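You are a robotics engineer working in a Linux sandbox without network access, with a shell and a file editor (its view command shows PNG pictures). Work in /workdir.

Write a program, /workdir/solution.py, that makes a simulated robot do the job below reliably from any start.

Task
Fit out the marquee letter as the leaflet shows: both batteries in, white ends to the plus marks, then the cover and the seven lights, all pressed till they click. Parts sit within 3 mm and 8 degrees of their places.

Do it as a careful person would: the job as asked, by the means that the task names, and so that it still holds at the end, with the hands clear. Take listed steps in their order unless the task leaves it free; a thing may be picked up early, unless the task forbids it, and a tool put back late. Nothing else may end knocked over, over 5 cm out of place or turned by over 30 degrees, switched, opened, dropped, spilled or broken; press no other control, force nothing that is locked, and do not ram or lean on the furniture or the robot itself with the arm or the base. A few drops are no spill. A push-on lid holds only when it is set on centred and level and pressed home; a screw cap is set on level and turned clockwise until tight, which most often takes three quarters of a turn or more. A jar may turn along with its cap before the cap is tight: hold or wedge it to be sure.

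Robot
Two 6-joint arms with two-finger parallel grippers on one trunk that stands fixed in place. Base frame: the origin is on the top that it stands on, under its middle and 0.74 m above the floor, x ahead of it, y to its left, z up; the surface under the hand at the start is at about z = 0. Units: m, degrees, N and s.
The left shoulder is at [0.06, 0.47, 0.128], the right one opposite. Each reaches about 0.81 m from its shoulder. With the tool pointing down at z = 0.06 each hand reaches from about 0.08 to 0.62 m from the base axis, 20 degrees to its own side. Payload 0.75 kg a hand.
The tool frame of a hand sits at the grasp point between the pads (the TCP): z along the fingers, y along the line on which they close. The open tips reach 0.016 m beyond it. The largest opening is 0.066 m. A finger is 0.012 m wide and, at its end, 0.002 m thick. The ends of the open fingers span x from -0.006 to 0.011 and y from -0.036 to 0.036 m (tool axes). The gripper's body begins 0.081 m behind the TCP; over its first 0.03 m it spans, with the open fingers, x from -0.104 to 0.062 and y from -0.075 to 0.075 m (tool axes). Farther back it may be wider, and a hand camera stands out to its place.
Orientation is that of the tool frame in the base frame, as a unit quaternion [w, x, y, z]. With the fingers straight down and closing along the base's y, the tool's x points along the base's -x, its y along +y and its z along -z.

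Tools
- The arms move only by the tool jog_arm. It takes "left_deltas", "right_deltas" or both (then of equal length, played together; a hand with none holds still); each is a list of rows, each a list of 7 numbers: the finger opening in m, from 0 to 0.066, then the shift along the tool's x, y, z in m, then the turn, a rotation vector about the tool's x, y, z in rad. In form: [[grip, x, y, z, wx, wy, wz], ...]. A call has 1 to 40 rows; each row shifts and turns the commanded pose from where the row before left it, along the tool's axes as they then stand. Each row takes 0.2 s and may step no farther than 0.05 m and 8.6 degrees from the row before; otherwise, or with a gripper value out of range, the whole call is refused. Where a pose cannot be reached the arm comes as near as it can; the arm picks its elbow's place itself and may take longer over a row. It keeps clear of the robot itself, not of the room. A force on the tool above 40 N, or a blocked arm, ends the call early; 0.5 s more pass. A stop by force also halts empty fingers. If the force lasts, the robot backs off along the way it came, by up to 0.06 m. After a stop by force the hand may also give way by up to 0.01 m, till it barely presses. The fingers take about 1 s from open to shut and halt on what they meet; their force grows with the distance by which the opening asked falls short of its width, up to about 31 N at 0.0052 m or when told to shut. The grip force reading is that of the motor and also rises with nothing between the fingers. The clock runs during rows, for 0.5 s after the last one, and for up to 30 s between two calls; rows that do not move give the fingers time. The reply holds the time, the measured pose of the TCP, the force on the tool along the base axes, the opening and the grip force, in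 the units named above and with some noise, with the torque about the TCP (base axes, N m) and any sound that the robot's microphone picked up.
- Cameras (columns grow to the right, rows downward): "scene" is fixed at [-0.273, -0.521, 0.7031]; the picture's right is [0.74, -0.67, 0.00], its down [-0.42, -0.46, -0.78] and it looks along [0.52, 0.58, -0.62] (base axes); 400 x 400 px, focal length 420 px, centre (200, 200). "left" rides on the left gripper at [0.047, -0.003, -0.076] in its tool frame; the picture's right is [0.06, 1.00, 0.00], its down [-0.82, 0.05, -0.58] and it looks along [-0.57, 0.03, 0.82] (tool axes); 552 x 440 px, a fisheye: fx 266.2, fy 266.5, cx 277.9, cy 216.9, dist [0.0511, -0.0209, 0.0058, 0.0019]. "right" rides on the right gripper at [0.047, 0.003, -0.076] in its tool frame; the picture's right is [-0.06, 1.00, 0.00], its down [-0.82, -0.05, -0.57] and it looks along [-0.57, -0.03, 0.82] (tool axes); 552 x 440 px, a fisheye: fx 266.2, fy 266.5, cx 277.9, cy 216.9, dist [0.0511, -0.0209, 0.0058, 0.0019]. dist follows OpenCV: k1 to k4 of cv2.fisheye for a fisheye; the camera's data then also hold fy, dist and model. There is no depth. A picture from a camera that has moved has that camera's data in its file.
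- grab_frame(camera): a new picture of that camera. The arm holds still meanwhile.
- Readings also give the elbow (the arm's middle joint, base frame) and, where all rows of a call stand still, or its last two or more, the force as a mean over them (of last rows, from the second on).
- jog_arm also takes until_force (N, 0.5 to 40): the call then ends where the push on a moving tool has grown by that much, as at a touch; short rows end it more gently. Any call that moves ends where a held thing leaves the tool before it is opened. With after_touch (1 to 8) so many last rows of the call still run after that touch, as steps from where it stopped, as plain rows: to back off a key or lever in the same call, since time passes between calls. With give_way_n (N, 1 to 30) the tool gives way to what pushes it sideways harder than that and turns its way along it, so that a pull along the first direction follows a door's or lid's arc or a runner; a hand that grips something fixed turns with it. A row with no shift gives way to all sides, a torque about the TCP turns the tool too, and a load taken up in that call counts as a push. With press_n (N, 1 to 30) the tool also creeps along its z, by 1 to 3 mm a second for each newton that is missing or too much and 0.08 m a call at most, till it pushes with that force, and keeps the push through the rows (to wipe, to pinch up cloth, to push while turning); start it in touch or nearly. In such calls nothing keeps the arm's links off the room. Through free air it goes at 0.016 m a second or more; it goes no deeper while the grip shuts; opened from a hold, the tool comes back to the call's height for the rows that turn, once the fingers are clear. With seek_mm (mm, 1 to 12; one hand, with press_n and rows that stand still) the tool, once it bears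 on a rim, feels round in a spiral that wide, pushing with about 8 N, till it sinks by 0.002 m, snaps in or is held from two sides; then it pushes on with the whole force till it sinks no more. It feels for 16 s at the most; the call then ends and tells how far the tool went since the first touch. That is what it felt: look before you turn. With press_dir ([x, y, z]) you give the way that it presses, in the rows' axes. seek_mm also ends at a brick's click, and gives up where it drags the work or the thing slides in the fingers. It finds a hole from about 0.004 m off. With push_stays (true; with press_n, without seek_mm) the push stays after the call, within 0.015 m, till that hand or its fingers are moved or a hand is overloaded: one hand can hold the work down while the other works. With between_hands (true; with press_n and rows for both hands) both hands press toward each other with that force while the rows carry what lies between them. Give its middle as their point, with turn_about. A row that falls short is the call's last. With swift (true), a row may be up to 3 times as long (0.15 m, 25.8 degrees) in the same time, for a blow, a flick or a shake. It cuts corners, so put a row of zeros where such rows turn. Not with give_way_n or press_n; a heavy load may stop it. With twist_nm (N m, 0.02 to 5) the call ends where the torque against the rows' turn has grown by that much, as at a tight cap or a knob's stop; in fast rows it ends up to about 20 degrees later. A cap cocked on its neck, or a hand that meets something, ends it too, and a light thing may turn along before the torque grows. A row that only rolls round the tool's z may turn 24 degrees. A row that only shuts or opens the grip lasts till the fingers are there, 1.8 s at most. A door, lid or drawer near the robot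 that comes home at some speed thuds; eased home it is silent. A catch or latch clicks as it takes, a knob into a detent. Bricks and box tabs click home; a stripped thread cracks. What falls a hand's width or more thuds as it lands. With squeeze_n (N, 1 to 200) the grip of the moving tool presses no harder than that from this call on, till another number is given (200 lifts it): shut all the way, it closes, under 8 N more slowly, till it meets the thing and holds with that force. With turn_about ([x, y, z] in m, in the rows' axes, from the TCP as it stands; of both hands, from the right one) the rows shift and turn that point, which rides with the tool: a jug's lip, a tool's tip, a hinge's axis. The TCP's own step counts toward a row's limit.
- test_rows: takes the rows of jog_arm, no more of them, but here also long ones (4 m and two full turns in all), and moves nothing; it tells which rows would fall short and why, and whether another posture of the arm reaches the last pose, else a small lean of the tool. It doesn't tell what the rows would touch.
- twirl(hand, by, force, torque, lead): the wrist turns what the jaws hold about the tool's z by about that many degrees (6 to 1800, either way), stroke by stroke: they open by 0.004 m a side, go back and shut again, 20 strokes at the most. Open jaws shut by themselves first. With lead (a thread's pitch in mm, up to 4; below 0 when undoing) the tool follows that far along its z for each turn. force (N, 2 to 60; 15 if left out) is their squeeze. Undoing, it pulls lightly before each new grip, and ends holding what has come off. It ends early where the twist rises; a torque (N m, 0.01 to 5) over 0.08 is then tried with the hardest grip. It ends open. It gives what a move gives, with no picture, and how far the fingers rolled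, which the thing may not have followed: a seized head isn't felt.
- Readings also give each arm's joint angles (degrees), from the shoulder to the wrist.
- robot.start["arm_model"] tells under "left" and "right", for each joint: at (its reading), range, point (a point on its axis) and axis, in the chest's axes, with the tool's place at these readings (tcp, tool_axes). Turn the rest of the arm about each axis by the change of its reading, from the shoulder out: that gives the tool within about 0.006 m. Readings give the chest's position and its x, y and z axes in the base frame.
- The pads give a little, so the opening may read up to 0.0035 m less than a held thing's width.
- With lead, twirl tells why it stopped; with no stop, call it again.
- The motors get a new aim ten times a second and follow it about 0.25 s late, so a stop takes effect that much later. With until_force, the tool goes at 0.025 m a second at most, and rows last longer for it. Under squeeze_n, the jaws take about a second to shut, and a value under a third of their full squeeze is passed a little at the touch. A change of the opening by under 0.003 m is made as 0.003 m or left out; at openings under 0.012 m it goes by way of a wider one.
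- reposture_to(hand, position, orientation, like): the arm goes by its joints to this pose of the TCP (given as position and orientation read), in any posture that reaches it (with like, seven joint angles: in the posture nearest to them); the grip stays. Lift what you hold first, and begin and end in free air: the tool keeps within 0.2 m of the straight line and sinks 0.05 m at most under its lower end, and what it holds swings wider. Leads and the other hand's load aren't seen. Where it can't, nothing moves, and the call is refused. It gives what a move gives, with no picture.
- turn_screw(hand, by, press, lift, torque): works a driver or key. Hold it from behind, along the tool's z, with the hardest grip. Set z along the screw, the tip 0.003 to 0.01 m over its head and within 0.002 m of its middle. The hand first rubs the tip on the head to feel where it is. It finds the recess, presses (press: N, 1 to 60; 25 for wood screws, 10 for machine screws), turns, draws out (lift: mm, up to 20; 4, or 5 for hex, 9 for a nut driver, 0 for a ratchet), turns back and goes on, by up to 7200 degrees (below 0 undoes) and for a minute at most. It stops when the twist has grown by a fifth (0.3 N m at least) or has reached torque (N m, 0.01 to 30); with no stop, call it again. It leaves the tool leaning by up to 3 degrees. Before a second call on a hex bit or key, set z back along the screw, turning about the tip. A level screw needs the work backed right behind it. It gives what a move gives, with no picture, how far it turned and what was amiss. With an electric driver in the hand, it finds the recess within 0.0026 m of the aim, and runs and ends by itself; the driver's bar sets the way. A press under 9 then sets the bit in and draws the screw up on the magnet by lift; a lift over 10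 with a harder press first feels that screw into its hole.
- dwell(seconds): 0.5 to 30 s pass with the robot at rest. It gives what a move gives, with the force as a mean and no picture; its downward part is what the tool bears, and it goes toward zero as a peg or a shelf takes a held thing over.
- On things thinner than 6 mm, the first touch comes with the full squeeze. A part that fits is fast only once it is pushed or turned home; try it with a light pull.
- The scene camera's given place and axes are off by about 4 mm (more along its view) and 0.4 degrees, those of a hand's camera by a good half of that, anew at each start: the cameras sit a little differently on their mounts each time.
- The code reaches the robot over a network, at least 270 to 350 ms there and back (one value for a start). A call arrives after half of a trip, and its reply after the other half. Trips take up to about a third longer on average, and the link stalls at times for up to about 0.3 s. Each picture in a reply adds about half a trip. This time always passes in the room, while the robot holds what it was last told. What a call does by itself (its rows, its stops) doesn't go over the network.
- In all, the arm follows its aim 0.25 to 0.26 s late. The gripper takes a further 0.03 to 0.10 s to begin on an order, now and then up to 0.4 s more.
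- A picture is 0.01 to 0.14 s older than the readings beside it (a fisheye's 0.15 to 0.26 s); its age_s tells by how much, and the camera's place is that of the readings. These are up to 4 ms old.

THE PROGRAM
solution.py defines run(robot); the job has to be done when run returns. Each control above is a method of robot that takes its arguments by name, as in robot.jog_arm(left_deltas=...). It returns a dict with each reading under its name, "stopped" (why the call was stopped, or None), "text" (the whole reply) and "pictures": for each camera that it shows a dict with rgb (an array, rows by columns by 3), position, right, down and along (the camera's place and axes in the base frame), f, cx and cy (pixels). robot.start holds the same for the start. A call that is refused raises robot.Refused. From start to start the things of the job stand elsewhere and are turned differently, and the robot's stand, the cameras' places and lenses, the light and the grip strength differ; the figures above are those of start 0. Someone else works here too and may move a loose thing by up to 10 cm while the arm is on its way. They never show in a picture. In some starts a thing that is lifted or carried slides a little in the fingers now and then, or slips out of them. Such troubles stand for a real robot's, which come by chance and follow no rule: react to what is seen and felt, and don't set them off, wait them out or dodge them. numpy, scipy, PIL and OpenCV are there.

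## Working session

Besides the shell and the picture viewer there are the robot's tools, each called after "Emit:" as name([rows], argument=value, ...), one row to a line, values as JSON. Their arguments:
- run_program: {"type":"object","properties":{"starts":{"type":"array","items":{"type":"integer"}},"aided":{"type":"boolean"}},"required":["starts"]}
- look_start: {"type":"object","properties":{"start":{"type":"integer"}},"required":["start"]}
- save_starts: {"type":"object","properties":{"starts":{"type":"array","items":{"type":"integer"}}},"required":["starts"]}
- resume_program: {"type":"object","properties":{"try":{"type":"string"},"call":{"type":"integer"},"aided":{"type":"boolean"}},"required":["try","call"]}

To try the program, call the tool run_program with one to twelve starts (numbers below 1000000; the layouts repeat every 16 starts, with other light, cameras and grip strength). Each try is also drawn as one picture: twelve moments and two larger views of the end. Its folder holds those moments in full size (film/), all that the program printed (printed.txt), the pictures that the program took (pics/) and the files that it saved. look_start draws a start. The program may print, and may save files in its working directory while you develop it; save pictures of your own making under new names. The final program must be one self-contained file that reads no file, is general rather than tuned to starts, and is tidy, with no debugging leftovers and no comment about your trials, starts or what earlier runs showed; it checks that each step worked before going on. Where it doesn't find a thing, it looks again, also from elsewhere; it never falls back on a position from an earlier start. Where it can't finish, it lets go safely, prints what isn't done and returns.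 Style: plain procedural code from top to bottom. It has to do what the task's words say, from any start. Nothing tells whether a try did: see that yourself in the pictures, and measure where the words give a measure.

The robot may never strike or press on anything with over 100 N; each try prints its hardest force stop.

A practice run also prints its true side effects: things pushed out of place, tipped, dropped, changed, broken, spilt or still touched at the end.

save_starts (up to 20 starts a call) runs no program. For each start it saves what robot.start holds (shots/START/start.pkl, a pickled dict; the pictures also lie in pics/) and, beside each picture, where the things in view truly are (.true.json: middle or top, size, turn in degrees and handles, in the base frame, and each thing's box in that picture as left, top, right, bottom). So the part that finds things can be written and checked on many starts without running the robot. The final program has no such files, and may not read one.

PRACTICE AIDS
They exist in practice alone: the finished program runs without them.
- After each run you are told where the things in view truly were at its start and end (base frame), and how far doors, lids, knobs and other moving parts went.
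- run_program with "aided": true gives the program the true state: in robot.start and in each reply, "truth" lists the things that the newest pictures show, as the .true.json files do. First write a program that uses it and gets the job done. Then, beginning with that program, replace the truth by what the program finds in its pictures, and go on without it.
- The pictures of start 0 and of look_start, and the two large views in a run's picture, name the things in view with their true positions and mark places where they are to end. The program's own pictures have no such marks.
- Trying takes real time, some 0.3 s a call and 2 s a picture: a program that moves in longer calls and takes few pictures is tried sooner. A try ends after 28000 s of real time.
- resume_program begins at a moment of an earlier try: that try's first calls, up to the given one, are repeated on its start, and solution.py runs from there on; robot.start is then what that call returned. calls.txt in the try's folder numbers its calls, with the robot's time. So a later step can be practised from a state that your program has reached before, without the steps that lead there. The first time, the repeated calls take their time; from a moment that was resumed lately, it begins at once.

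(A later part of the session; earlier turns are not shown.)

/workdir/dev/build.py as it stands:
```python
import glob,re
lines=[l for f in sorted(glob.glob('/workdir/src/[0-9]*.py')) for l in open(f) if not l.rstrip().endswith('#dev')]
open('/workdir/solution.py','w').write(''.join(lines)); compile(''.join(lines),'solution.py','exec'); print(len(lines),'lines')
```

```bash
cd /workdir && wc -l solution.py && md5sum solution.py && cp solution.py /tmp/cand.py && python dev/build.py && md5sum solution.py && python dev/lint.py; sed -n 1,140p solution.py
```

```text
1694 solution.py
662af1e581b13f03b122ad322daa17dc  solution.py
1694 lines
662af1e581b13f03b122ad322daa17dc  solution.py
unused ['run']
read_pose undefined set() unread set() shadows {'x', 'y'}
straight undefined set() unread set() shadows {'i'}
sample undefined set() unread set() shadows {'i'}
blind_spots undefined set() unread set() shadows {'x', 'y', 'outline'}
find_edges undefined set() unread set() shadows {'i'}
spot_letter undefined set() unread set() shadows {'x', 'y', 'i'}
chosen undefined set() unread set() shadows {'outline'}
cover_outline undefined set() unread {'kind'} shadows set()
ground undefined set() unread set() shadows {'x', 'y'}
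part_rods undefined set() unread set() shadows {'y'}
hand_balls undefined set() unread set() shadows {'x', 'y', 'i'}
room_distance undefined set() unread set() shadows {'x', 'y'}
room_rods undefined set() unread set() shadows {'x', 'y'}
by_joints undefined set() unread set() shadows {'i'}
standing_in undefined set() unread set() shadows {'x', 'y'}
meet_letter undefined set() unread set() shadows {'x', 'y'}
holds undefined set() unread set() shadows {'x'}
resting_frames undefined set() unread set() shadows {'x', 'y'}
see_in_hand undefined set() unread set() shadows {'x'}
list_jobs undefined set() unread set() shadows {'x', 'y'}
S set() longest 130
"""Fit out the marquee letter: two batteries, their cover and seven lights, each pressed till it snaps.

The hand cameras first see the letter from many postures, which gives its place and the arms' errors.
Each part is then found by its colour and outline, gripped, measured in the fingers and pushed home.
"""
import re
from itertools import product
from types import SimpleNamespace

import cv2
import numpy as np
from scipy.ndimage import gaussian_filter1d, map_coordinates
from scipy.spatial.transform import Rotation

rad = np.radians
norm = np.linalg.norm
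X, Y, Z = np.eye(3)
HANDS = ("left", "right")
LIGHTS = ("blue", "green", "yellow")
NAMES = {"battery": "battery", "cover": "cover", "blue": "blue light", "green": "green light", "yellow": "yellow light"}
S = SimpleNamespace()


class Trouble(Exception):
    """A step did not work; the caller may try it again."""


# ---------------------------------------------------------------- poses (4 x 4 matrices)

def turn(vector):
    return cv2.Rodrigues(np.asarray(vector, float))[0]


def turn_of(matrix):
    return Rotation.from_matrix(matrix[:3, :3]).as_rotvec()


def pose(position=(0, 0, 0), axes=np.eye(3)):
    result = np.eye(4)
    result[:3, :3], result[:3, 3] = axes, position
    return result


def inverse(frame):
    return pose(-frame[:3, :3].T @ frame[:3, 3], frame[:3, :3].T)


def place(frame, points):
    return np.asarray(points) @ frame[:3, :3].T + frame[:3, 3]


def shifted(frame, offset):
    return pose(frame[:3, 3] + offset, frame[:3, :3])


def nudged(frame, step):
    """The frame shifted by step[:3] and turned about its own origin by step[3:]."""
    return pose(frame[:3, 3] + step[:3], turn(step[3:]) @ frame[:3, :3])


def difference(goal, frame):
    return np.r_[goal[:3, 3] - frame[:3, 3], turn_of(goal[:3, :3] @ frame[:3, :3].T)]


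def unit(vector):
    return vector / (norm(vector, axis=-1, keepdims=True) + 1e-12)


def swing(start, end):
    """The least turn that takes one direction to another."""
    axis = np.cross(start, end)
    return turn(unit(axis) * np.arctan2(norm(axis), start @ end))


def downward(yaw, pitch=0.0, roll=0.0):
    """Tool axes with the fingers down, in degrees; a positive pitch lowers the camera's side."""
    return turn(Z * rad(yaw)) @ np.diag([-1.0, 1.0, -1.0]) @ turn(-Y * rad(pitch)) @ turn(X * rad(roll))


# ---------------------------------------------------------------- the arms' kinematics

UPPER_ARM, FOREARM, HAND_LENGTH, ELBOW_OFFSET = 0.3059, 0.3, 0.1998, rad(11.23)
JOINT_LOW = rad([-170, -98, 24, -135, 14, -168])
JOINT_HIGH = rad([170, 66, 172, 135, 120, 168])
JOINT_PLAY = rad([0.4, 0.7, 0.55, 0.05, 0.1, 0.05])
JOINT_STIFFNESS = np.array([45.0, 230.0, 200.0, 25.0, 35.0, 10.0])
CAMERA = np.array([0.047, 0.0, -0.076])
WIDEST = 0.066


def chain(hand, q):
    """The tool's pose, and a point and a direction for each joint's axis."""
    waist = turn(Z * q[0])
    shoulder = S.shoulder[hand]
    elbow = shoulder + waist @ turn(Y * (q[1] + ELBOW_OFFSET))[:, 2] * UPPER_ARM
    fore = waist @ turn(Y * (q[1] + q[2])) @ turn(Z * q[3])
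    wrist = elbow + fore[:, 2] * FOREARM
    axes = fore @ turn(Y * q[4]) @ turn(Z * q[5])
    points = np.array([shoulder, shoulder, elbow, wrist, wrist, wrist])
    directions = np.array([Z, waist[:, 1], waist[:, 1], fore[:, 2], fore[:, 1], axes[:, 2]])
    return pose(wrist + axes[:, 2] * HAND_LENGTH, axes), points, directions


def joints(hand, tool):
    """Joint angles for one tool pose or a stack of them; out of reach, the arm is stretched."""
    wrist = tool[..., :3, 3] - tool[..., :3, 2] * HAND_LENGTH - S.shoulder[hand]
    reach = np.clip(norm(wrist, axis=-1), 0.02, UPPER_ARM + FOREARM - 1e-6)
    waist = np.arctan2(wrist[..., 1], wrist[..., 0])
    lean = np.arctan2(np.hypot(wrist[..., 0], wrist[..., 1]), wrist[..., 2])
    upper = lean - np.arccos((UPPER_ARM ** 2 + reach ** 2 - FOREARM ** 2) / (2 * UPPER_ARM * reach))
    fore = lean + np.arccos((FOREARM ** 2 + reach ** 2 - UPPER_ARM ** 2) / (2 * FOREARM * reach))
    frame = Rotation.from_euler("ZY", np.stack([waist, fore], -1)).as_matrix()
    m = np.swapaxes(frame, -1, -2) @ tool[..., :3, :3]
    return np.stack([waist, upper - ELBOW_OFFSET, fore - upper + ELBOW_OFFSET,
                     np.arctan2(m[..., 1, 2], m[..., 0, 2]), np.arccos(np.clip(m[..., 2, 2], -1, 1)),
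                     np.arctan2(m[..., 2, 1], -m[..., 2, 0])], -1)


def joint_margin(q):
    return np.minimum(q - JOINT_LOW, JOINT_HIGH - q).min(-1)


def read_pose(hand):
    w, x, y, z = S.reply[hand + "_orientation"]
    return pose(S.reply[hand + "_position"], Rotation.from_quat([x, y, z, w]).as_matrix())


# ---------------------------------------------------------------- where the hands truly are
# Each arm has 19 errors: the shift and tilt of its foot, the zero of each joint, the sag of
# shoulder and elbow, and the shift and turn of its camera on the mount.

ARM_SPREAD = np.r_[[0.005] * 3, rad([0.7, 0.7, 1.5, 1.5, 1.5, 3, 3, 3, 0.4, 0.4]), [0.002] * 3, rad([0.25] * 3)]


def error_axes(hand, reading):
    """Point, direction and share of each turning error of the arm, from its foot outward."""
    _, points, directions = chain(hand, joints(hand, reading))
    levers = norm((reading[:3, 3] - reading[:3, 2] * 0.1 - points[1:3])[:, :2], axis=1) / 0.3 - 1
    foot = S.shoulder[hand]
    return [(3, foot, X, 1), (4, foot, Y, 1), (5, foot, Z, 1),
```

Emit:
run_program(starts=[111,112,113,114,115,116,117,118,119,120,121,122])

```text
start 111: the program ran to its end; ended at 954 s after 503 calls; force stops 0; side effects: none; picture: runs/034_start111/film.png
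truly, at the start (base frame, m): purple battery middle [0.22, 0.279, 0.018], turned -46.0 degrees; purple battery middle [0.305, 0.294, 0.018], turned 84.0 degrees; battery cover middle [0.398, 0.235, 0.021], turned -90.0 degrees; yellow globe light middle [0.421, -0.203, 0.02], turned -110.0 degrees; yellow globe light middle [0.414, -0.09, 0.02], turned -110.0 degrees; yellow globe light middle [0.249, -0.145, 0.02], turned -109.0 degrees; yellow globe light middle [0.206, -0.298, 0.009], turned -165.0 degrees; green globe light middle [0.151, -0.094, 0.009], turned 3.0 degrees; green globe light middle [0.38, -0.178, 0.02], turned 122.0 degrees; blue globe light middle [0.32, -0.07, 0.02], turned 31.0 degrees; red marquee letter middle [0.342, 0.05, 0.034], turned -90.0 degrees; marquee work board middle [0.343, 0.05, 0.012], turned -90.0 degrees; marquee leaflet middle [0.604, 0.121, 0.133], turned -89.0 degrees
truly, at the end (base frame, m): battery cover middle [0.26, 0.05, 0.06], turned -90.0 degrees; yellow globe light middle [0.316, -0.003, 0.055], turned -85.0 degrees; yellow globe light middle [0.436, -0.004, 0.055], turned -85.0 degrees; yellow globe light middle [0.316, 0.102, 0.055], turned -112.0 degrees; yellow globe light middle [0.436, 0.102, 0.055], turned -164.0 degrees; green globe light middle [0.376, -0.004, 0.055], turned 82.0 degrees; green globe light middle [0.376, 0.102, 0.055], turned -105.0 degrees; blue globe light middle [0.376, 0.049, 0.055], turned -125.0 degrees
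all parts are fitted

start 112: the program ran to its end; ended at 927 s after 505 calls; force stops 0; side effects: none; picture: runs/034_start112/film.png
truly, at the start (base frame, m): purple battery middle [0.223, 0.185, 0.022], turned -90.0 degrees; purple battery middle [0.247, 0.244, 0.018], turned 170.0 degrees; battery cover middle [0.332, 0.213, 0.021], turned 61.0 degrees; yellow globe light middle [0.169, -0.155, 0.02], turned 167.0 degrees; yellow globe light middle [0.345, -0.12, 0.02], turned 72.0 degrees; yellow globe light middle [0.14, -0.206, 0.009], turned 127.0 degrees; yellow globe light middle [0.138, -0.28, 0.009], turned -144.0 degrees; green globe light middle [0.321, -0.223, 0.02], turned -3.0 degrees; green globe light middle [0.344, -0.291, 0.02], turned -33.0 degrees; blue globe light middle [0.279, -0.167, 0.032], turned -90.0 degrees; red marquee letter middle [0.292, 0.0, 0.034], turned -90.0 degrees; marquee work board middle [0.293, 0.0, 0.012], turned -90.0 degrees; marquee leaflet middle [0.555, 0.008, 0.133], turned -89.0 degrees
truly, at the end (base frame, m): battery cover middle [0.21, 0.0, 0.06], turned 89.0 degrees; yellow globe light middle [0.266, 0.054, 0.056], turned -114.0 degrees; yellow globe light middle [0.385, -0.054, 0.056], turned -116.0 degrees; yellow globe light middle [0.266, -0.053, 0.055], turned -94.0 degrees; yellow globe light middle [0.386, 0.053, 0.055], turned 164.0 degrees; green globe light middle [0.326, -0.053, 0.056], turned -115.0 degrees; green globe light middle [0.326, 0.053, 0.055], turned -127.0 degrees; blue globe light middle [0.326, 0.0, 0.055], turned -143.0 degrees
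the yellow light did not stay where it was laid
all parts are fitted

start 113: the program ran to its end; ended at 797 s after 416 calls; force stops 0; side effects: none; picture: runs/034_start113/film.png
truly, at the start (base frame, m): purple battery middle [0.288, 0.248, 0.018], turned 97.0 degrees; purple battery middle [0.287, 0.13, 0.018], turned -113.0 degrees; battery cover middle [0.358, 0.214, 0.021], turned 39.0 degrees; yellow globe light middle [0.315, -0.26, 0.02], turned 83.0 degrees; yellow globe light middle [0.319, -0.17, 0.02], turned -136.0 degrees; yellow globe light middle [0.235, -0.218, 0.032], turned -90.0 degrees; yellow globe light middle [0.132, -0.29, 0.009], turned 171.0 degrees; green globe light middle [0.367, -0.273, 0.02], turned 116.0 degrees; green globe light middle [0.182, -0.174, 0.02], turned 71.0 degrees; blue globe light middle [0.38, -0.124, 0.02], turned 46.0 degrees; red marquee letter middle [0.292, 0.0, 0.034], turned -90.0 degrees; marquee work board middle [0.293, 0.0, 0.012], turned -90.0 degrees; marquee leaflet middle [0.575, -0.085, 0.133], turned -93.0 degrees
truly, at the end (base frame, m): battery cover middle [0.21, 0.001, 0.06], turned -90.0 degrees; yellow globe light middle [0.266, 0.054, 0.055], turned -155.0 degrees; yellow globe light middle [0.266, -0.052, 0.055], turned -89.0 degrees; yellow globe light middle [0.386, 0.053, 0.055], turned -12.0 degrees; yellow globe light middle [0.386, -0.053, 0.055], turned 137.0 degrees; green globe light middle [0.326, -0.052, 0.055], turned -115.0 degrees; green globe light middle [0.326, 0.053, 0.055], turned -97.0 degrees; blue globe light middle [0.326, 0.0, 0.055], turned -76.0 degrees
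all parts are fitted

start 114: the program ran to its end; ended at 419 s after 180 calls; force stops 0; side effects: marquee letter is still touched; picture: runs/034_start114/film.png
truly, at the start (base frame, m): purple battery middle [0.188, 0.187, 0.007], turned -100.0 degrees; purple battery middle [0.337, 0.087, 0.018], turned 68.0 degrees; battery cover middle [0.412, 0.108, 0.021], turned 31.0 degrees; yellow globe light middle [0.243, -0.151, 0.02], turned -86.0 degrees; yellow globe light middle [0.329, -0.251, 0.032], turned -90.0 degrees; yellow globe light middle [0.254, -0.253, 0.02], turned 142.0 degrees; yellow globe light middle [0.176, -0.298, 0.009], turned -141.0 degrees; green globe light middle [0.201, -0.179, 0.015], turned 164.0 degrees; green globe light middle [0.231, -0.227, 0.02], turned 7.0 degrees; blue globe light middle [0.366, -0.209, 0.02], turned 149.0 degrees; red marquee letter middle [0.342, -0.05, 0.034], turned -90.0 degrees; marquee work board middle [0.343, -0.05, 0.012], turned -90.0 degrees; marquee leaflet middle [0.617, -0.023, 0.133], turned -94.0 degrees
truly, at the end (base frame, m): purple battery middle [0.25, 0.482, 0.22], turned 169.0 degrees; battery cover middle [0.412, 0.108, 0.021], turned 31.0 degrees; yellow globe light middle [0.243, -0.151, 0.02], turned -86.0 degrees; yellow globe light middle [0.329, -0.251, 0.032], turned -90.0 degrees; yellow globe light middle [0.254, -0.253, 0.02], turned 142.0 degrees; yellow globe light middle [0.176, -0.298, 0.009], turned -141.0 degrees; green globe light middle [0.201, -0.179, 0.015], turned 164.0 degrees; green globe light middle [0.231, -0.227, 0.02], turned 7.0 degrees; blue globe light middle [0.366, -0.209, 0.02], turned 149.0 degrees; red marquee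 letter middle [0.226, 0.392, 0.201], turned 169.0 degrees
the battery is not in its place
the letter is not where it was
no clear way for the right hand
no clear way for the right hand
no clear way for the right hand
no clear way for the right hand
no clear way for the right hand
no clear way for the right hand
no clear way for the right hand
no clear way for the right hand
no clear way for the right hand
the battery would not go in
not fitted: battery, battery, cover, blue light, green light, green light, yellow light, yellow light, yellow light, yellow light

start 115: the program ran to its end; ended at 1160 s after 584 calls; force stops 0; side effects: none; picture: runs/034_start115/film.png
truly, at the start (base frame, m): purple battery middle [0.16, 0.246, 0.018], turned -112.0 degrees; purple battery middle [0.215, 0.218, 0.018], turned -157.0 degrees; battery cover middle [0.36, 0.192, 0.021], turned 158.0 degrees; yellow globe light middle [0.205, -0.187, 0.02], turned -139.0 degrees; yellow globe light middle [0.344, -0.223, 0.02], turned -107.0 degrees; yellow globe light middle [0.201, -0.227, 0.02], turned -17.0 degrees; yellow globe light middle [0.132, -0.256, 0.009], turned -168.0 degrees; green globe light middle [0.277, -0.287, 0.02], turned -66.0 degrees; green globe light middle [0.279, -0.235, 0.032], turned -90.0 degrees; blue globe light middle [0.278, -0.122, 0.02], turned 34.0 degrees; red marquee letter middle [0.292, 0.0, 0.034], turned -90.0 degrees; marquee work board middle [0.293, 0.0, 0.012], turned -90.0 degrees; marquee leaflet middle [0.556, 0.073, 0.133], turned -89.0 degrees
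truly, at the end (base frame, m): battery cover middle [0.211, 0.0, 0.06], turned 90.0 degrees; yellow globe light middle [0.267, -0.052, 0.055], turned -74.0 degrees; yellow globe light middle [0.387, -0.053, 0.055], turned -85.0 degrees; yellow globe light middle [0.387, 0.054, 0.055], turned -125.0 degrees; yellow globe light middle [0.267, 0.053, 0.055], turned -155.0 degrees; green globe light middle [0.327, -0.053, 0.055], turned -124.0 degrees; green globe light middle [0.327, 0.054, 0.055], turned 10.0 degrees; blue globe light middle [0.327, 0.001, 0.055], turned -124.0 degrees
all parts are fitted

start 116: the program ran to its end; ended at 1094 s after 559 calls; force stops 0; side effects: none; picture: runs/034_start116/film.png
truly, at the start (base frame, m): purple battery middle [0.152, 0.274, 0.018], turned -166.0 degrees; purple battery middle [0.212, 0.281, 0.018], turned -80.0 degrees; battery cover middle [0.324, 0.207, 0.021], turned -16.0 degrees; yellow globe light middle [0.174, -0.074, 0.02], turned -101.0 degrees; yellow globe light middle [0.348, -0.089, 0.02], turned -91.0 degrees; yellow globe light middle [0.185, -0.168, 0.032], turned -90.0 degrees; yellow globe light middle [0.167, -0.277, 0.009], turned -68.0 degrees; green globe light middle [0.263, -0.188, 0.021], turned -160.0 degrees; green globe light middle [0.305, -0.261, 0.012], turned -53.0 degrees; blue globe light middle [0.308, -0.137, 0.02], turned -36.0 degrees; red marquee letter middle [0.242, 0.05, 0.034], turned -90.0 degrees; marquee leaflet middle [0.513, 0.049, 0.133], turned -92.0 degrees; marquee work board middle [0.243, 0.05, 0.012], turned -90.0 degrees
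truly, at the end (base frame, m): battery cover middle [0.16, 0.049, 0.06], turned -90.0 degrees; yellow globe light middle [0.217, -0.002, 0.056], turned -75.0 degrees; yellow globe light middle [0.336, -0.003, 0.055], turned -85.0 degrees; yellow globe light middle [0.336, 0.103, 0.056], turned -19.0 degrees; yellow globe light middle [0.216, 0.103, 0.056], turned -120.0 degrees; green globe light middle [0.276, 0.103, 0.056], turned -85.0 degrees; green globe light middle [0.276, -0.003, 0.055], turned 145.0 degrees; blue globe light middle [0.276, 0.05, 0.056], turned -105.0 degrees
the yellow light is not in its place
all parts are fitted

start 117: the program ran to its end; ended at 1555 s after 705 calls; force stops 0; side effects: none; picture: runs/034_start117/film.png
truly, at the start (base frame, m): purple battery middle [0.078, 0.177, 0.007], turned 90.0 degrees; purple battery middle [0.251, 0.192, 0.018], turned 43.0 degrees; battery cover middle [0.369, 0.112, 0.021], turned -136.0 degrees; yellow globe light middle [0.235, -0.2, 0.032], turned -90.0 degrees; yellow globe light middle [0.305, -0.168, 0.02], turned -155.0 degrees; yellow globe light middle [0.139, -0.237, 0.009], turned -178.0 degrees; yellow globe light middle [0.212, -0.401, 0.009], turned -32.0 degrees; green globe light middle [0.264, -0.335, 0.02], turned 95.0 degrees; green globe light middle [0.183, -0.22, 0.02], turned -91.0 degrees; blue globe light middle [0.374, -0.196, 0.02], turned -38.0 degrees; red marquee letter middle [0.292, -0.05, 0.034], turned -90.0 degrees; marquee work board middle [0.293, -0.05, 0.012], turned -90.0 degrees; marquee leaflet middle [0.57, -0.015, 0.133], turned -86.0 degrees
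truly, at the end (base frame, m): battery cover middle [0.21, -0.051, 0.06], turned 90.0 degrees; yellow globe light middle [0.386, 0.003, 0.055], turned -2.0 degrees; yellow globe light middle [0.386, -0.103, 0.055], turned -84.0 degrees; yellow globe light middle [0.277, -0.03, 0.02], turned -70.0 degrees; yellow globe light middle [0.266, 0.002, 0.055], turned -35.0 degrees; green globe light middle [0.326, 0.003, 0.055], turned -111.0 degrees; green globe light middle [0.326, -0.103, 0.055], turned -85.0 degrees; blue globe light middle [0.326, -0.051, 0.055], turned -130.0 degrees
the yellow light is not where it was seen
no yellow light can be reached
no yellow light can be reached
no yellow light can be reached
no yellow light can be reached
no yellow light can be reached
no yellow light can be reached
no yellow light can be reached
the yellow light would not go in
not fitted: yellow light

start 118: the program ran to its end; ended at 802 s after 425 calls; force stops 0; side effects: none; picture: runs/034_start118/film.png
truly, at the start (base frame, m): purple battery middle [0.11, 0.243, 0.007], turned 38.0 degrees; purple battery middle [0.233, 0.199, 0.018], turned -145.0 degrees; battery cover middle [0.386, 0.12, 0.021], turned -58.0 degrees; yellow globe light middle [0.235, -0.2, 0.032], turned -90.0 degrees; yellow globe light middle [0.344, -0.257, 0.02], turned -2.0 degrees; yellow globe light middle [0.198, -0.231, 0.02], turned 73.0 degrees; yellow globe light middle [0.222, -0.398, 0.009], turned -124.0 degrees; green globe light middle [0.235, -0.234, 0.032], turned -90.0 degrees; green globe light middle [0.265, -0.379, 0.009], turned -139.0 degrees; blue globe light middle [0.377, -0.179, 0.02], turned 51.0 degrees; red marquee letter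 middle [0.292, -0.05, 0.034], turned -90.0 degrees; marquee work board middle [0.293, -0.05, 0.012], turned -90.0 degrees
truly, at the end (base frame, m): battery cover middle [0.21, -0.051, 0.06], turned -90.0 degrees; yellow globe light middle [0.386, 0.003, 0.055], turned -5.0 degrees; yellow globe light middle [0.266, -0.102, 0.056], turned -112.0 degrees; yellow globe light middle [0.386, -0.103, 0.055], turned -97.0 degrees; yellow globe light middle [0.266, 0.003, 0.055], turned -156.0 degrees; green globe light middle [0.326, 0.003, 0.055], turned -119.0 degrees; green globe light middle [0.326, -0.103, 0.055], turned -141.0 degrees; blue globe light middle [0.326, -0.05, 0.055], turned -137.0 degrees
all parts are fitted

start 119: the program ran to its end; ended at 1009 s after 518 calls; force stops 0; side effects: none; picture: runs/034_start119/film.png
truly, at the start (base frame, m): purple battery middle [0.11, 0.18, 0.018], turned -124.0 degrees; purple battery middle [0.224, 0.171, 0.018], turned 3.0 degrees; battery cover middle [0.317, 0.142, 0.021], turned -78.0 degrees; yellow globe light middle [0.113, -0.192, 0.02], turned -123.0 degrees; yellow globe light middle [0.299, -0.275, 0.02], turned -94.0 degrees; yellow globe light middle [0.136, -0.272, 0.02], turned -156.0 degrees; yellow globe light middle [0.197, -0.396, 0.009], turned -74.0 degrees; green globe light middle [0.278, -0.322, 0.02], turned 3.0 degrees; green globe light middle [0.184, -0.172, 0.02], turned 24.0 degrees; blue globe light middle [0.32, -0.169, 0.02], turned 84.0 degrees; red marquee letter middle [0.242, -0.05, 0.034], turned -90.0 degrees; marquee work board middle [0.243, -0.05, 0.012], turned -90.0 degrees; marquee leaflet middle [0.501, 0.003, 0.133], turned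 -90.0 degrees
truly, at the end (base frame, m): battery cover middle [0.159, -0.05, 0.06], turned -90.0 degrees; yellow globe light middle [0.215, 0.003, 0.056], turned -97.0 degrees; yellow globe light middle [0.335, -0.103, 0.055], turned -91.0 degrees; yellow globe light middle [0.335, 0.003, 0.056], turned -105.0 degrees; yellow globe light middle [0.216, -0.103, 0.055], turned -144.0 degrees; green globe light middle [0.275, 0.003, 0.055], turned -145.0 degrees; green globe light middle [0.275, -0.103, 0.055], turned 106.0 degrees; blue globe light middle [0.275, -0.05, 0.055], turned -154.0 degrees
the yellow light did not stay where it was laid
all parts are fitted

start 120: the program ran to its end; ended at 850 s after 459 calls; force stops 0; side effects: none; picture: runs/034_start120/film.png
truly, at the start (base frame, m): purple battery middle [0.147, 0.288, 0.018], turned -118.0 degrees; purple battery middle [0.218, 0.235, 0.022], turned -90.0 degrees; battery cover middle [0.299, 0.256, 0.021], turned 22.0 degrees; yellow globe light middle [0.146, -0.105, 0.02], turned 134.0 degrees; yellow globe light middle [0.308, -0.142, 0.02], turned 61.0 degrees; yellow globe light middle [0.081, -0.167, 0.009], turned -147.0 degrees; yellow globe light middle [0.097, -0.22, 0.012], turned -135.0 degrees; green globe light middle [0.292, -0.293, 0.009], turned -131.0 degrees; green globe light middle [0.314, -0.202, 0.02], turned 59.0 degrees; blue globe light middle [0.292, -0.082, 0.02], turned 179.0 degrees; marquee leaflet middle [0.514, -0.034, 0.133], turned -94.0 degrees; red marquee letter middle [0.242, 0.05, 0.034], turned -90.0 degrees; marquee work board middle [0.243, 0.05, 0.012], turned -90.0 degrees
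truly, at the end (base frame, m): battery cover middle [0.16, 0.05, 0.06], turned -90.0 degrees; yellow globe light middle [0.216, -0.002, 0.056], turned -116.0 degrees; yellow globe light middle [0.336, 0.103, 0.055], turned -124.0 degrees; yellow globe light middle [0.216, 0.103, 0.055], turned -96.0 degrees; yellow globe light middle [0.336, -0.003, 0.056], turned -115.0 degrees; green globe light middle [0.276, -0.003, 0.055], turned 175.0 degrees; green globe light middle [0.276, 0.103, 0.055], turned -94.0 degrees; blue globe light middle [0.276, 0.05, 0.055], turned 75.0 degrees
all parts are fitted

start 121: the program ran to its end; ended at 954 s after 502 calls; force stops 0; side effects: none; picture: runs/034_start121/film.png
truly, at the start (base frame, m): purple battery middle [0.223, 0.285, 0.022], turned -90.0 degrees; purple battery middle [0.282, 0.337, 0.018], turned 11.0 degrees; battery cover middle [0.328, 0.242, 0.021], turned -171.0 degrees; yellow globe light middle [0.308, -0.138, 0.02], turned -56.0 degrees; yellow globe light middle [0.314, -0.04, 0.02], turned -106.0 degrees; yellow globe light middle [0.126, -0.11, 0.009], turned -138.0 degrees; yellow globe light middle [0.221, -0.282, 0.009], turned 117.0 degrees; green globe light middle [0.188, -0.073, 0.02], turned 149.0 degrees; green globe light middle [0.302, -0.171, 0.02], turned 162.0 degrees; blue globe light middle [0.392, -0.054, 0.02], turned -127.0 degrees; red marquee letter middle [0.292, 0.1, 0.034], turned -90.0 degrees; marquee work board middle [0.293, 0.1, 0.012], turned -90.0 degrees; marquee leaflet middle [0.581, 0.145, 0.133], turned -91.0 degrees
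truly, at the end (base frame, m): battery cover middle [0.209, 0.1, 0.06], turned 90.0 degrees; yellow globe light middle [0.265, 0.047, 0.055], turned -106.0 degrees; yellow globe light middle [0.385, 0.047, 0.055], turned -90.0 degrees; yellow globe light middle [0.265, 0.152, 0.055], turned -103.0 degrees; yellow globe light middle [0.385, 0.153, 0.055], turned -163.0 degrees; green globe light middle [0.326, 0.153, 0.055], turned -125.0 degrees; green globe light middle [0.325, 0.047, 0.055], turned -155.0 degrees; blue globe light middle [0.325, 0.099, 0.056], turned 83.0 degrees; red marquee letter middle [0.291, 0.1, 0.034], turned -90.0 degrees
all parts are fitted

start 122: the program ran to its end; ended at 806 s after 438 calls; force stops 0; side effects: none; picture: runs/034_start122/film.png
truly, at the start (base frame, m): purple battery middle [0.222, 0.248, 0.018], turned -111.0 degrees; purple battery middle [0.286, 0.214, 0.018], turned -72.0 degrees; battery cover middle [0.375, 0.216, 0.021], turned -101.0 degrees; yellow globe light middle [0.141, -0.103, 0.009], turned -63.0 degrees; yellow globe light middle [0.389, -0.218, 0.02], turned -1.0 degrees; yellow globe light middle [0.178, -0.194, 0.02], turned 130.0 degrees; yellow globe light middle [0.132, -0.247, 0.009], turned -145.0 degrees; green globe light middle [0.336, -0.24, 0.02], turned 17.0 degrees; green globe light middle [0.323, -0.295, 0.02], turned 135.0 degrees; blue globe light middle [0.382, -0.163, 0.02], turned 80.0 degrees; red marquee letter middle [0.292, 0.0, 0.034], turned -90.0 degrees; marquee work board middle [0.293, 0.0, 0.012], turned -90.0 degrees; marquee leaflet middle [0.56, -0.083, 0.133], turned -87.0 degrees
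truly, at the end (base frame, m): battery cover middle [0.21, 0.0, 0.06], turned -90.0 degrees; yellow globe light middle [0.386, 0.052, 0.055], turned 101.0 degrees; yellow globe light middle [0.266, 0.052, 0.056], turned -124.0 degrees; yellow globe light middle [0.385, -0.053, 0.055], turned -80.0 degrees; yellow globe light middle [0.265, -0.053, 0.056], turned 47.0 degrees; green globe light middle [0.326, 0.052, 0.055], turned -93.0 degrees; green globe light middle [0.325, -0.054, 0.055], turned -115.0 degrees; blue globe light middle [0.326, -0.001, 0.055], turned -135.0 degrees
all parts are fitted
```

View /workdir/runs/034_start114/film.png

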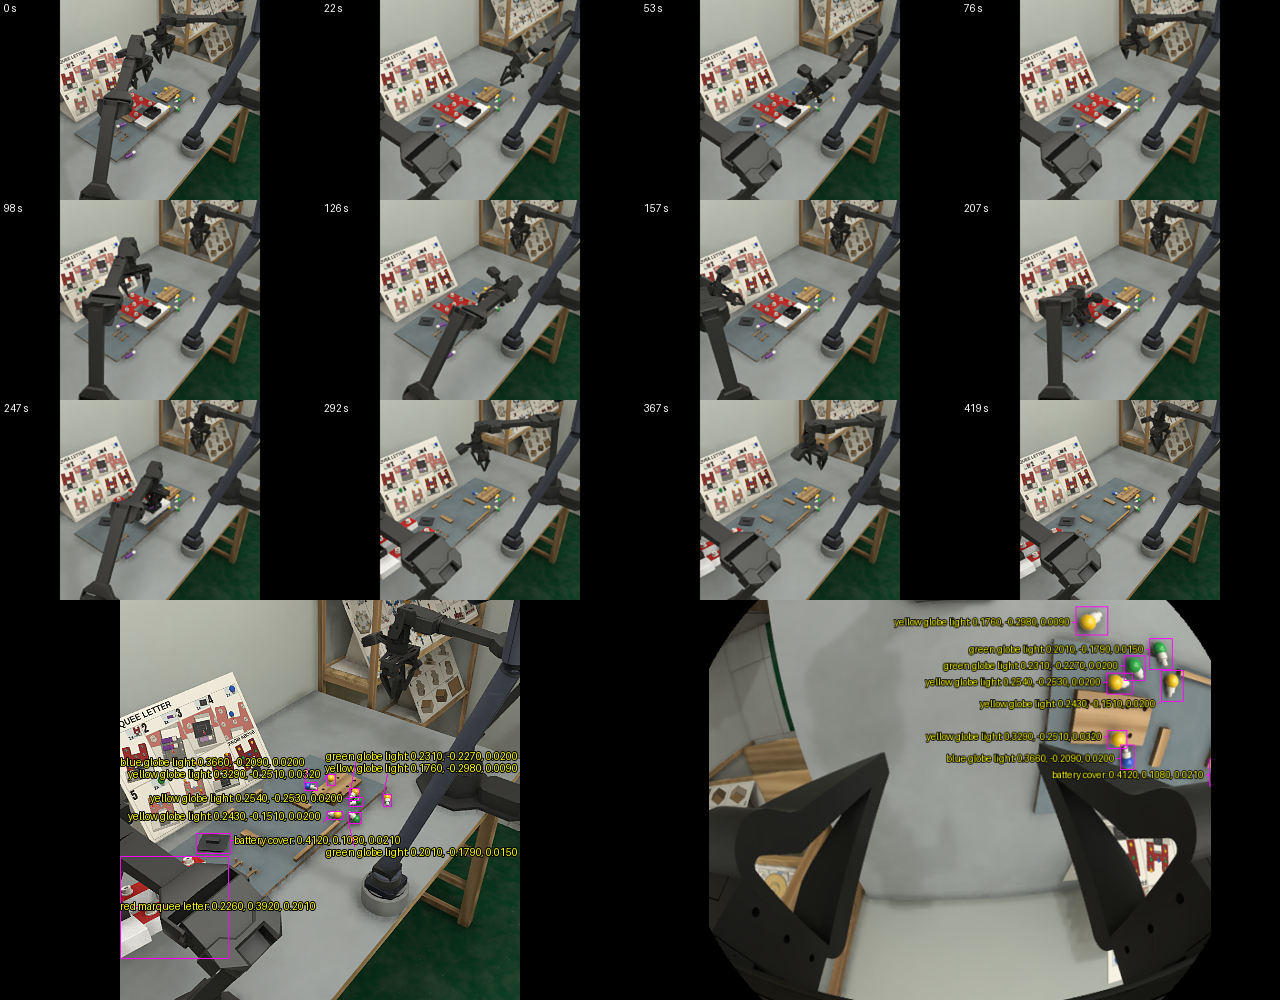

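```bash
cd /workdir && ls runs/034_start114 runs/034_start114/pics | head -120; wc runs/034_start114/calls.txt; cut -c1-260 runs/034_start114/calls.txt | sed -n 60,130p
```

```text
runs/034_start114:
calls.txt
film
film.png
pics
printed.txt
solution.py

runs/034_start114/pics:
000_left.json
000_left.png
000_right.json
000_right.png
000_scene.json
000_scene.png
004_right.json
004_right.png
007_right.json
007_right.png
010_right.json
010_right.png
013_right.json
013_right.png
016_right.json
016_right.png
020_right.json
020_right.png
023_right.json
023_right.png
026_right.json
026_right.png
030_right.json
030_right.png
032_right.json
032_right.png
035_right.json
035_right.png
037_right.json
037_right.png
040_right.json
040_right.png
042_right.json
042_right.png
047_left.json
047_left.png
050_left.json
050_left.png
053_left.json
053_left.png
056_left.json
056_left.png
059_left.json
059_left.png
062_left.json
062_left.png
066_left.json
066_left.png
069_left.json
069_left.png
072_left.json
072_left.png
074_left.json
074_left.png
076_left.json
076_left.png
079_left.json
079_left.png
081_left.json
081_left.png
083_left.json
083_left.png
086_left.json
086_left.png
096_left.json
096_left.png
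099_left.json
099_left.png
119_left.json
119_left.png
123_right.json
123_right.png
145_right.json
145_right.png
147_right.json
147_right.png
149_right.json
149_right.png
151_right.json
151_right.png
153_right.json
153_right.png
155_right.json
155_right.png
158_right.json
158_right.png
161_left.json
161_left.png
163_left.json
163_left.png
165_left.json
165_left.png
168_left.json
168_left.png
170_left.json
170_left.png
172_left.json
172_left.png
174_left.json
174_left.png
178_right.json
178_right.png
180_right.json
180_right.png
182_right.json
182_right.png
184_right.json
184_right.png
186_right.json
186_right.png
189_right.json
 180  720 3650 runs/034_start114/calls.txt
60 181.1 s jog_arm
61 181.4 s grab_frame
62 196.2 s jog_arm
63 196.5 s grab_frame
64 198.3 s jog_arm
65 199.8 s jog_arm
66 201.2 s jog_arm
67 202.7 s jog_arm
68 204.1 s jog_arm
69 205.6 s jog_arm
70 207.4 s jog_arm
71 210.1 s jog_arm
72 210.5 s grab_frame
73 219.3 s jog_arm
74 219.7 s grab_frame
75 221.6 s jog_arm
76 223.0 s jog_arm
77 224.6 s jog_arm
78 226.1 s jog_arm
79 227.5 s jog_arm
80 229.1 s jog_arm
81 230.6 s jog_arm
82 232.0 s jog_arm
83 233.5 s jog_arm
84 234.9 s jog_arm
85 236.3 s jog_arm
86 237.8 s jog_arm
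87 239.2 s jog_arm
88 240.6 s jog_arm
89 242.2 s jog_arm
90 244.1 s jog_arm
91 246.9 s jog_arm
92 247.2 s grab_frame
93 254.6 s jog_arm
94 260.5 s jog_arm
95 260.9 s grab_frame
96 262.7 s jog_arm
97 264.2 s jog_arm
98 265.6 s jog_arm
99 267.0 s jog_arm
100 268.5 s jog_arm
101 269.9 s jog_arm
102 271.4 s jog_arm
103 272.8 s jog_arm
104 274.2 s jog_arm
105 275.7 s jog_arm
106 277.3 s jog_arm
107 278.7 s jog_arm
108 280.1 s jog_arm
109 281.6 s jog_arm
110 283.1 s jog_arm
111 284.5 s jog_arm
112 285.9 s jog_arm
113 288.9 s jog_arm
114 292.0 s jog_arm
115 292.3 s grab_frame
116 295.0 s jog_arm
117 295.4 s grab_frame
118 298.0 s jog_arm
119 298.3 s grab_frame
120 300.8 s jog_arm
121 301.1 s grab_frame
122 303.7 s jog_arm
123 304.0 s grab_frame
124 306.9 s jog_arm
125 307.2 s grab_frame
126 310.1 s jog_arm
127 310.4 s grab_frame
128 315.5 s jog_arm
129 319.3 s jog_arm
130 319.7 s grab_frame
```

```bash
cd /workdir && ls src dev && wc -l src/* && cat src/7*.py
```

```text
dev:
__pycache__
a.py
b.py
ba.pkl
ba.py
build.py
e1.py
e2.py
e3.py
e4.py
e5.py
ed.py
err.py
harness.py
kin.py
lag.py
lag2.py
lag3.py
lag4.py
lag5.py
lag6.py
lag7.py
lag8.py
lint.py
off.py
self.pkl
self.py
solution_025.py
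sum.py
t_aim.py
t_cover.py
t_ctl.py
t_find.py
t_hand.py
t_hand2.py
t_plan.py
t_reg.py
t_shape.py
t_truth.py
use.sh
vis.py
x0.py
x1.py
x2.py
x3.py
x4.py
x5.py
x6.py
x7.py
x8.py
x9.py
xd.py
xm.py
xs.py

src:
00_head.py
10_base.py
20_letter.py
30_parts.py
40_room.py
50_find.py
60_plan.py
70_handle.py
80_run.py
    5 src/00_head.py
  327 src/10_base.py
  208 src/20_letter.py
  133 src/30_parts.py
  208 src/40_room.py
  285 src/50_find.py
  192 src/60_plan.py
  234 src/70_handle.py
  122 src/80_run.py
 1714 total


# ---------------------------------------------------------------- handling a part

def without(parts, part):
    return [other for other in parts if other is not part]


def see_in_hand(part, twist=0.012):
    """Measure how the held part, which may have twisted by that much, sits in the fingers.

    Gives the picture and how well the part's outline fits.
    """
    view = look(part.hand)
    shots = [(view, inverse(true_tool(view)) @ true_camera(view))]
    frame, quality = fit_part(part.kind, part.in_hand, shots, np.r_[0.0015, 0.001, 0.0015, 0.04, twist, 0.04], shaded=True)
    note('in hand %.2f' % quality, moved(frame, part.in_hand), keep=(view, shots[0][1], part.kind, frame, part.in_hand, S.robot.truth, S.letter))  #dev
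    if quality < 0.75:
        sideways, skews = np.cross(Y, part.in_hand[:3, 2]), (0.2, -0.2, 0.42, -0.42) if part.kind in LIGHTS else ()
        slides = [(0, 0, 0), (0.004, 0, 0), (-0.004, 0, 0), (0, 0.004, 0)] + [(0, 0, skew) for skew in skews]
        guesses = [nudged(part.in_hand, np.r_[x, 0, z, Y * pitch + sideways * skew])
                   for pitch in (0, 0.25, -0.25) for x, z, skew in slides]
        fits = [fit_part(part.kind, guess, shots, np.r_[0.003, 0.001, 0.003, 0.04, 0.2, 0.04], shaded=True) for guess in guesses]
        # A fit must not win merely by hiding some of the part from view.
        length = max(outline_length(part.kind, frame, *shots[0]), 1)
        merits = [fit[1] * min(1.0, outline_length(part.kind, fit[0], *shots[0]) / length) for fit in fits]
        if max(merits) > quality + 0.15:
            frame, quality = fits[np.argmax(merits)]
            note('SLID %.2f' % quality, moved(frame, part.in_hand))  #dev
    if quality > 0.4:
        part.in_hand = frame
    return view, quality


def see_lying(hand, part, shift, yaw):
    """Fit a part anew that may have shifted and swung by that much; gives how well its outline fits."""
    view = look(hand)
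    shots = [(view, true_camera(view))]
    frame, quality = fit_part(part.kind, part.frame, shots, np.r_[[shift] * 3, 0.015, 0.015, yaw], shaded=True)
    note('refit %.2f' % quality, moved(frame, part.frame), keep=(view, true_camera(view), part.kind, frame))  #dev
    part.frame = frame
    return quality


def come_to(plan):
    """Check that the plan's part is still there and bring the open fingers round it; gives the way back."""
    hand, part, name = plan.hand, plan.part, NAMES[plan.part.kind]
    hold, away = inverse(part.frame) @ plan.tool, -plan.tool[:3, 2] * 0.05
    S.tried.append(plan.tool)
    park(other_hand(hand))
    S.opening[hand] = plan.opening
    travel(hand, shifted(plan.tool, away))
    if see_lying(hand, part, 0.0012, 0.05) < 0.45:
        raise Trouble("the %s is not where it was seen" % name)
    if norm(approach(hand, part.frame @ hold, away * 0.8)) > 0.004:
        back_off(hand, away)
        raise Trouble("the fingers did not get round the %s" % name)
    return away


def rake(parts):
    """Drag one of the parts out into the open with a fingertip."""
    plan = min(map(plan_rake, parts), key=lambda plan: plan.cost)
    if plan.cost == np.inf:
        raise Trouble("no %s can be reached" % NAMES[parts[0].kind])
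    note('===== rake', plan.hand, 'cost %.1f' % plan.cost, fmt(plan.way, 1, 2), 'call', S.robot.n)  #dev
    come_to(plan)
    back_off(plan.hand, plan.way * RAKE)
    back_off(plan.hand, Z * 0.05)


def take(grasp):
    """Grip the part, lift it and see how it sits in the fingers."""
    hand, part, name = grasp.hand, grasp.part, NAMES[grasp.part.kind]
    away = come_to(grasp)
    part.hand, part.in_hand = hand, inverse(true_pose(hand)) @ part.frame
    part.grip = set_fingers(hand, 0.0)
    note('grip %.1f' % (part.grip * 1000))  #dev
    if not -0.0045 < part.grip - width_of(part.kind, grasp.in_hand) < 0.003:
        set_fingers(hand, grasp.opening)
        back_off(hand, away)
        raise Trouble("the fingers missed the %s" % name)
    part.in_hand[1, 3] = grasp.in_hand[1, 3]
    S.held, S.parts = part, without(S.parts, part)
    back_off(hand, Z * 0.05)
    if see_in_hand(part)[1] < 0.4:
        raise Trouble("the %s cannot be made out in the fingers" % name)


def release(spare):
    """Open the fingers a little and draw them away from the part."""
    part, S.held = S.held, None
    tool = true_pose(part.hand)
    part.frame = tool @ part.in_hand
    S.parts.append(part)
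    set_fingers(part.hand, width_of(part.kind, part.in_hand) + spare)
    back_off(part.hand, -tool[:3, 2] * 0.05)


def lay_down(target):
    """Lay the held part on the board, so that it can be taken for the target in a better way."""
    part = S.held
    for tilt in rad([0, 25, -25, 50, -50, 75]):
        tool = plan_rest(part, target, tilt)
        if tool is not None:
            break
    else:
        raise Trouble("there is no room to lay the %s down" % NAMES[part.kind])
    travel(part.hand, shifted(tool, Z * 0.035))
    approach(part.hand, tool, Z * 0.03)
    release(0.008)
    if see_lying(part.hand, part, 0.002, 0.15) < 0.6:
        raise Trouble("the %s did not stay where it was laid" % NAMES[part.kind])


def let_go(target):
    """Put the held part down in any case: on a free place if there is one, else on what is below it."""
    try:
        lay_down(target)
    except Trouble as trouble:
        print(trouble)
    if S.held:
        hand = S.held.hand
        balls = part_balls(S.held.kind, true_pose(hand) @ S.held.in_hand)
        height = min(ball[2] - ball[3] - ground(ball[:3]) for ball in balls)
        play(hand, straight(read_pose(hand), shifted(read_pose(hand), -Z * max(height, 0)), 0.005), until_force=12)
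        release(0.008)


def misfit(kind, frame, target):
    """How far a part is beside its place, how far above it, and by what angle it is turned from it."""
    offset = frame[:3, 3] - target[:3, 3]
    angle = np.arccos(np.clip(frame[:3, 2] @ target[:3, 2], -1, 1))
    if kind == "cover":
        angle = max(angle, np.arccos(min(1.0, abs(frame[:3, 0] @ target[:3, 0]))))
    return norm(offset[:2]), offset[2], angle


def is_started(part, target):
    """Whether the part lies in the mouth of its place, so that a push from above takes it home."""
    limits = {"cover": (0.0025, 0.003, rad(3.5)), "battery": (0.003, 0.007, rad(12))}.get(part.kind, (0.003, 0.002, rad(7)))
    return all(np.less(misfit(part.kind, part.frame, target), limits))


def looks_seated(job, views):
    """Whether the pictures show the job's part in its place."""
    target = S.letter @ job.spot
    shots = best_shots(views, target[:3, 3], 3, 0.004)
    if not shots:
        return False
    frame, quality = fit_part(job.kind, target, shots, np.repeat((0.002, 0.05), 3), shaded=True)
    beside, above, angle = misfit(job.kind, frame, target)
    note('seated %.2f' % quality, fmt((beside, above), 1000), '%.0f' % np.degrees(angle), keep=(*shots[0], job.kind, frame))  #dev
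    return quality > 0.35 and beside < 0.004 and above < 0.003 and angle < rad(8)


def place_seen(view, spot):
    """Where a part's place is, by this picture if it shows the letter well enough."""
    if sight_letter(view, true_camera(view), (7, 4, 3, 2)):
        seen = true_camera(view) @ inverse(S.sightings[-1].seen_from) @ spot
        note('local', moved(seen, S.letter @ spot))  #dev
        return shifted(S.letter @ spot, np.clip((seen - S.letter @ spot)[:3, 3], -0.0012, 0.0012))
    note('no sighting')  #dev
    return S.letter @ spot


def push_in(hand, kind, tool, target):
    """Bring the part's lowest point to just above its place and, if it gets there, push."""
    gap = {"battery": 0.0075, "cover": 0.007}.get(kind, 0.011)
    tip = place(inverse(tool) @ target, Z * STEM_END * (kind in LIGHTS))
    left = approach(hand, shifted(tool, Z * gap), Z * (0.035 - gap), tip)
    if norm(left[:2]) < 0.003:
        push_down(hand, gap - left[2])


def has_snapped():
    return S.sounds[-1:] == ["snap"]


def set_in(spot):
    """Set the held part in its place and push it till it snaps; if it only gets started, leave it there.

    What the camera judges least well is the distance, so further tries go a little nearer and farther.
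    """
    part, hand = S.held, S.held.hand
    for farther in (0.0, 0.0, 0.002, -0.002):
        tool = way_to_put(hand, part, part.in_hand, S.letter @ spot)[1]
        if tool is None:
            break
        # From a little to the side, the cover hides the box, which is as dark as itself.
        travel(hand, shifted(tool, Z * 0.037 + tool[:3, 0] * 0.018 * (part.kind == "cover")))
        view, quality = see_in_hand(part)
        target = place_seen(view, spot)
        tool = way_to_put(hand, part, part.in_hand, target, alike(tools_for(part.kind, target, part.in_hand), tool))[1]
        note('put', None if tool is None else fmt(np.degrees(joints(hand, tool)), 1, 0) + ' z ' + fmt(tool[:3, 2], 1, 2))  #dev
        if tool is None or quality < 0.4:
            continue
        offset = unit((tool[:3, :3] @ -CAMERA) * [1, 1, 0]) * farther
        push_in(hand, part.kind, shifted(tool, offset), shifted(target, offset))
        if not has_snapped():
            see_in_hand(part, 0.05)
        part.frame = true_pose(hand) @ part.in_hand
        if has_snapped() or is_started(part, target):
            release(0.003)
            return
        back_off(hand, Z * 0.03)
    else:
        raise Trouble("the %s does not get into its place" % NAMES[part.kind])
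    lay_down(S.letter @ spot)


def press_home(job):
    """Push the part in the job's place home with the fingertips; tells whether they came to rest on it."""
    kind, part = job.kind, SimpleNamespace(frame=S.letter @ job.spot)
    opening, depth = 0.006, 0.016 + {"battery": 0.0063, "cover": HANDLE_TOP}.get(kind, 0.01)
    axes = {"battery": [swing(Z, X), swing(Z, -X)], "cover": [UPRIGHT]}.get(kind, [np.eye(3)])
    tools = np.concatenate([tools_for(kind, part.frame, pose([TIP_X, 0, depth], turn(Y * rad(pitch)) @ turned))
                            for turned in axes for pitch in (0, -10, 10)])
    ways = {hand: best_tool(hand, tools, strain(hand, tools, True) + 100 * (1 + tools[:, 2, 2]), opening, room_rods(part), -0.001)
            for hand in HANDS}
    hand = min(HANDS, key=lambda side: ways[side][0])
    tool = ways[hand][1]
    if tool is None:
        raise Trouble("no hand can press on the %s" % NAMES[kind])
    note('===== press', hand, 'call', S.robot.n)  #dev
    park(other_hand(hand))
    S.opening[hand] = opening
    travel(hand, shifted(tool, Z * 0.045))
    target = place_seen(look(hand), job.spot)
    tool = shifted(tool, (target - part.frame)[:3, 3])
    push_in(hand, kind, tool, target)
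    rests = abs(true_pose(hand)[2, 3] - tool[2, 3]) < 0.004
    back_off(hand, Z * 0.05)
    return rests
```

```bash
cd /workdir && cat dev/use.sh; for f in dev/x0.py dev/x8.py; do echo "#### $f"; cat $f; done; ls runs/034_start114/film
```

```text
#!/bin/bash
# make solution.py a logging wrapper round src/*.py plus an optional extra file
cat > /workdir/solution.py <<EOT
import sys; sys.path.insert(0,'/workdir/dev')
import harness
def run(robot):
    out=open('out.txt','w',buffering=1); sys.stdout=out
    ns=harness.load(''.join(open('/workdir/dev/'+f).read() for f in '$*'.split()))
    ns['run'](harness.Logger(robot))
EOT
#### dev/x0.py
import pickle
np.set_printoptions(precision=2,suppress=True,linewidth=200)
KEEP=[]
def dump(name,**kw):
    pickle.dump(dict({k:v for k,v in vars(S).items() if k!='robot'},**kw),open(name,'wb'))
def resume(robot,run,name='state.pkl'):
    d=pickle.load(open(f'/workdir/runs/{run}/{name}','rb')); views=d.pop('views',[])
    for k,v in d.items(): setattr(S,k,v)
    for v in views: v.blind=blind_spots(v)
    S.robot,S.reply,S.sounds=robot,robot.start,[]
    return views
def fmt(a,k=1,d=1): return ' '.join('%.*f'%(d,x*k) for x in a)
def moved(a,b): d=difference(a,b); return '['+fmt(d[:3],1000)+' | '+fmt(np.degrees(d[3:]))+']'
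def note(*a,keep=None):
    if keep is not None:
        with open('keep.pkl','ab') as f: pickle.dump(keep,f)
        KEEP.append(0); a=a+('k%d'%(len(KEEP)-1),)
    print(*a)
def note_reply():
    r=S.reply; t='|'.join(l[:110] for l in r['text'].split('\n') if not l.startswith(('t:','left_','right_','chest','left joints','right joints','stops so','heard: snap')))
    if t or r['stopped']: print('  !! call',S.robot.n,r['stopped'],t)
def note_views(views): dump('survey%d.pkl'%S.robot.n,views=views)
#### dev/x8.py
_run=run
def run(robot):
    try: _run(robot)
    finally: dump('state.pkl')
00_0s.png
01_22s.png
02_53s.png
03_76s.png
04_98s.png
05_126s.png
06_157s.png
07_207s.png
08_247s.png
09_292s.png
10_367s.png
11_419s.png
```

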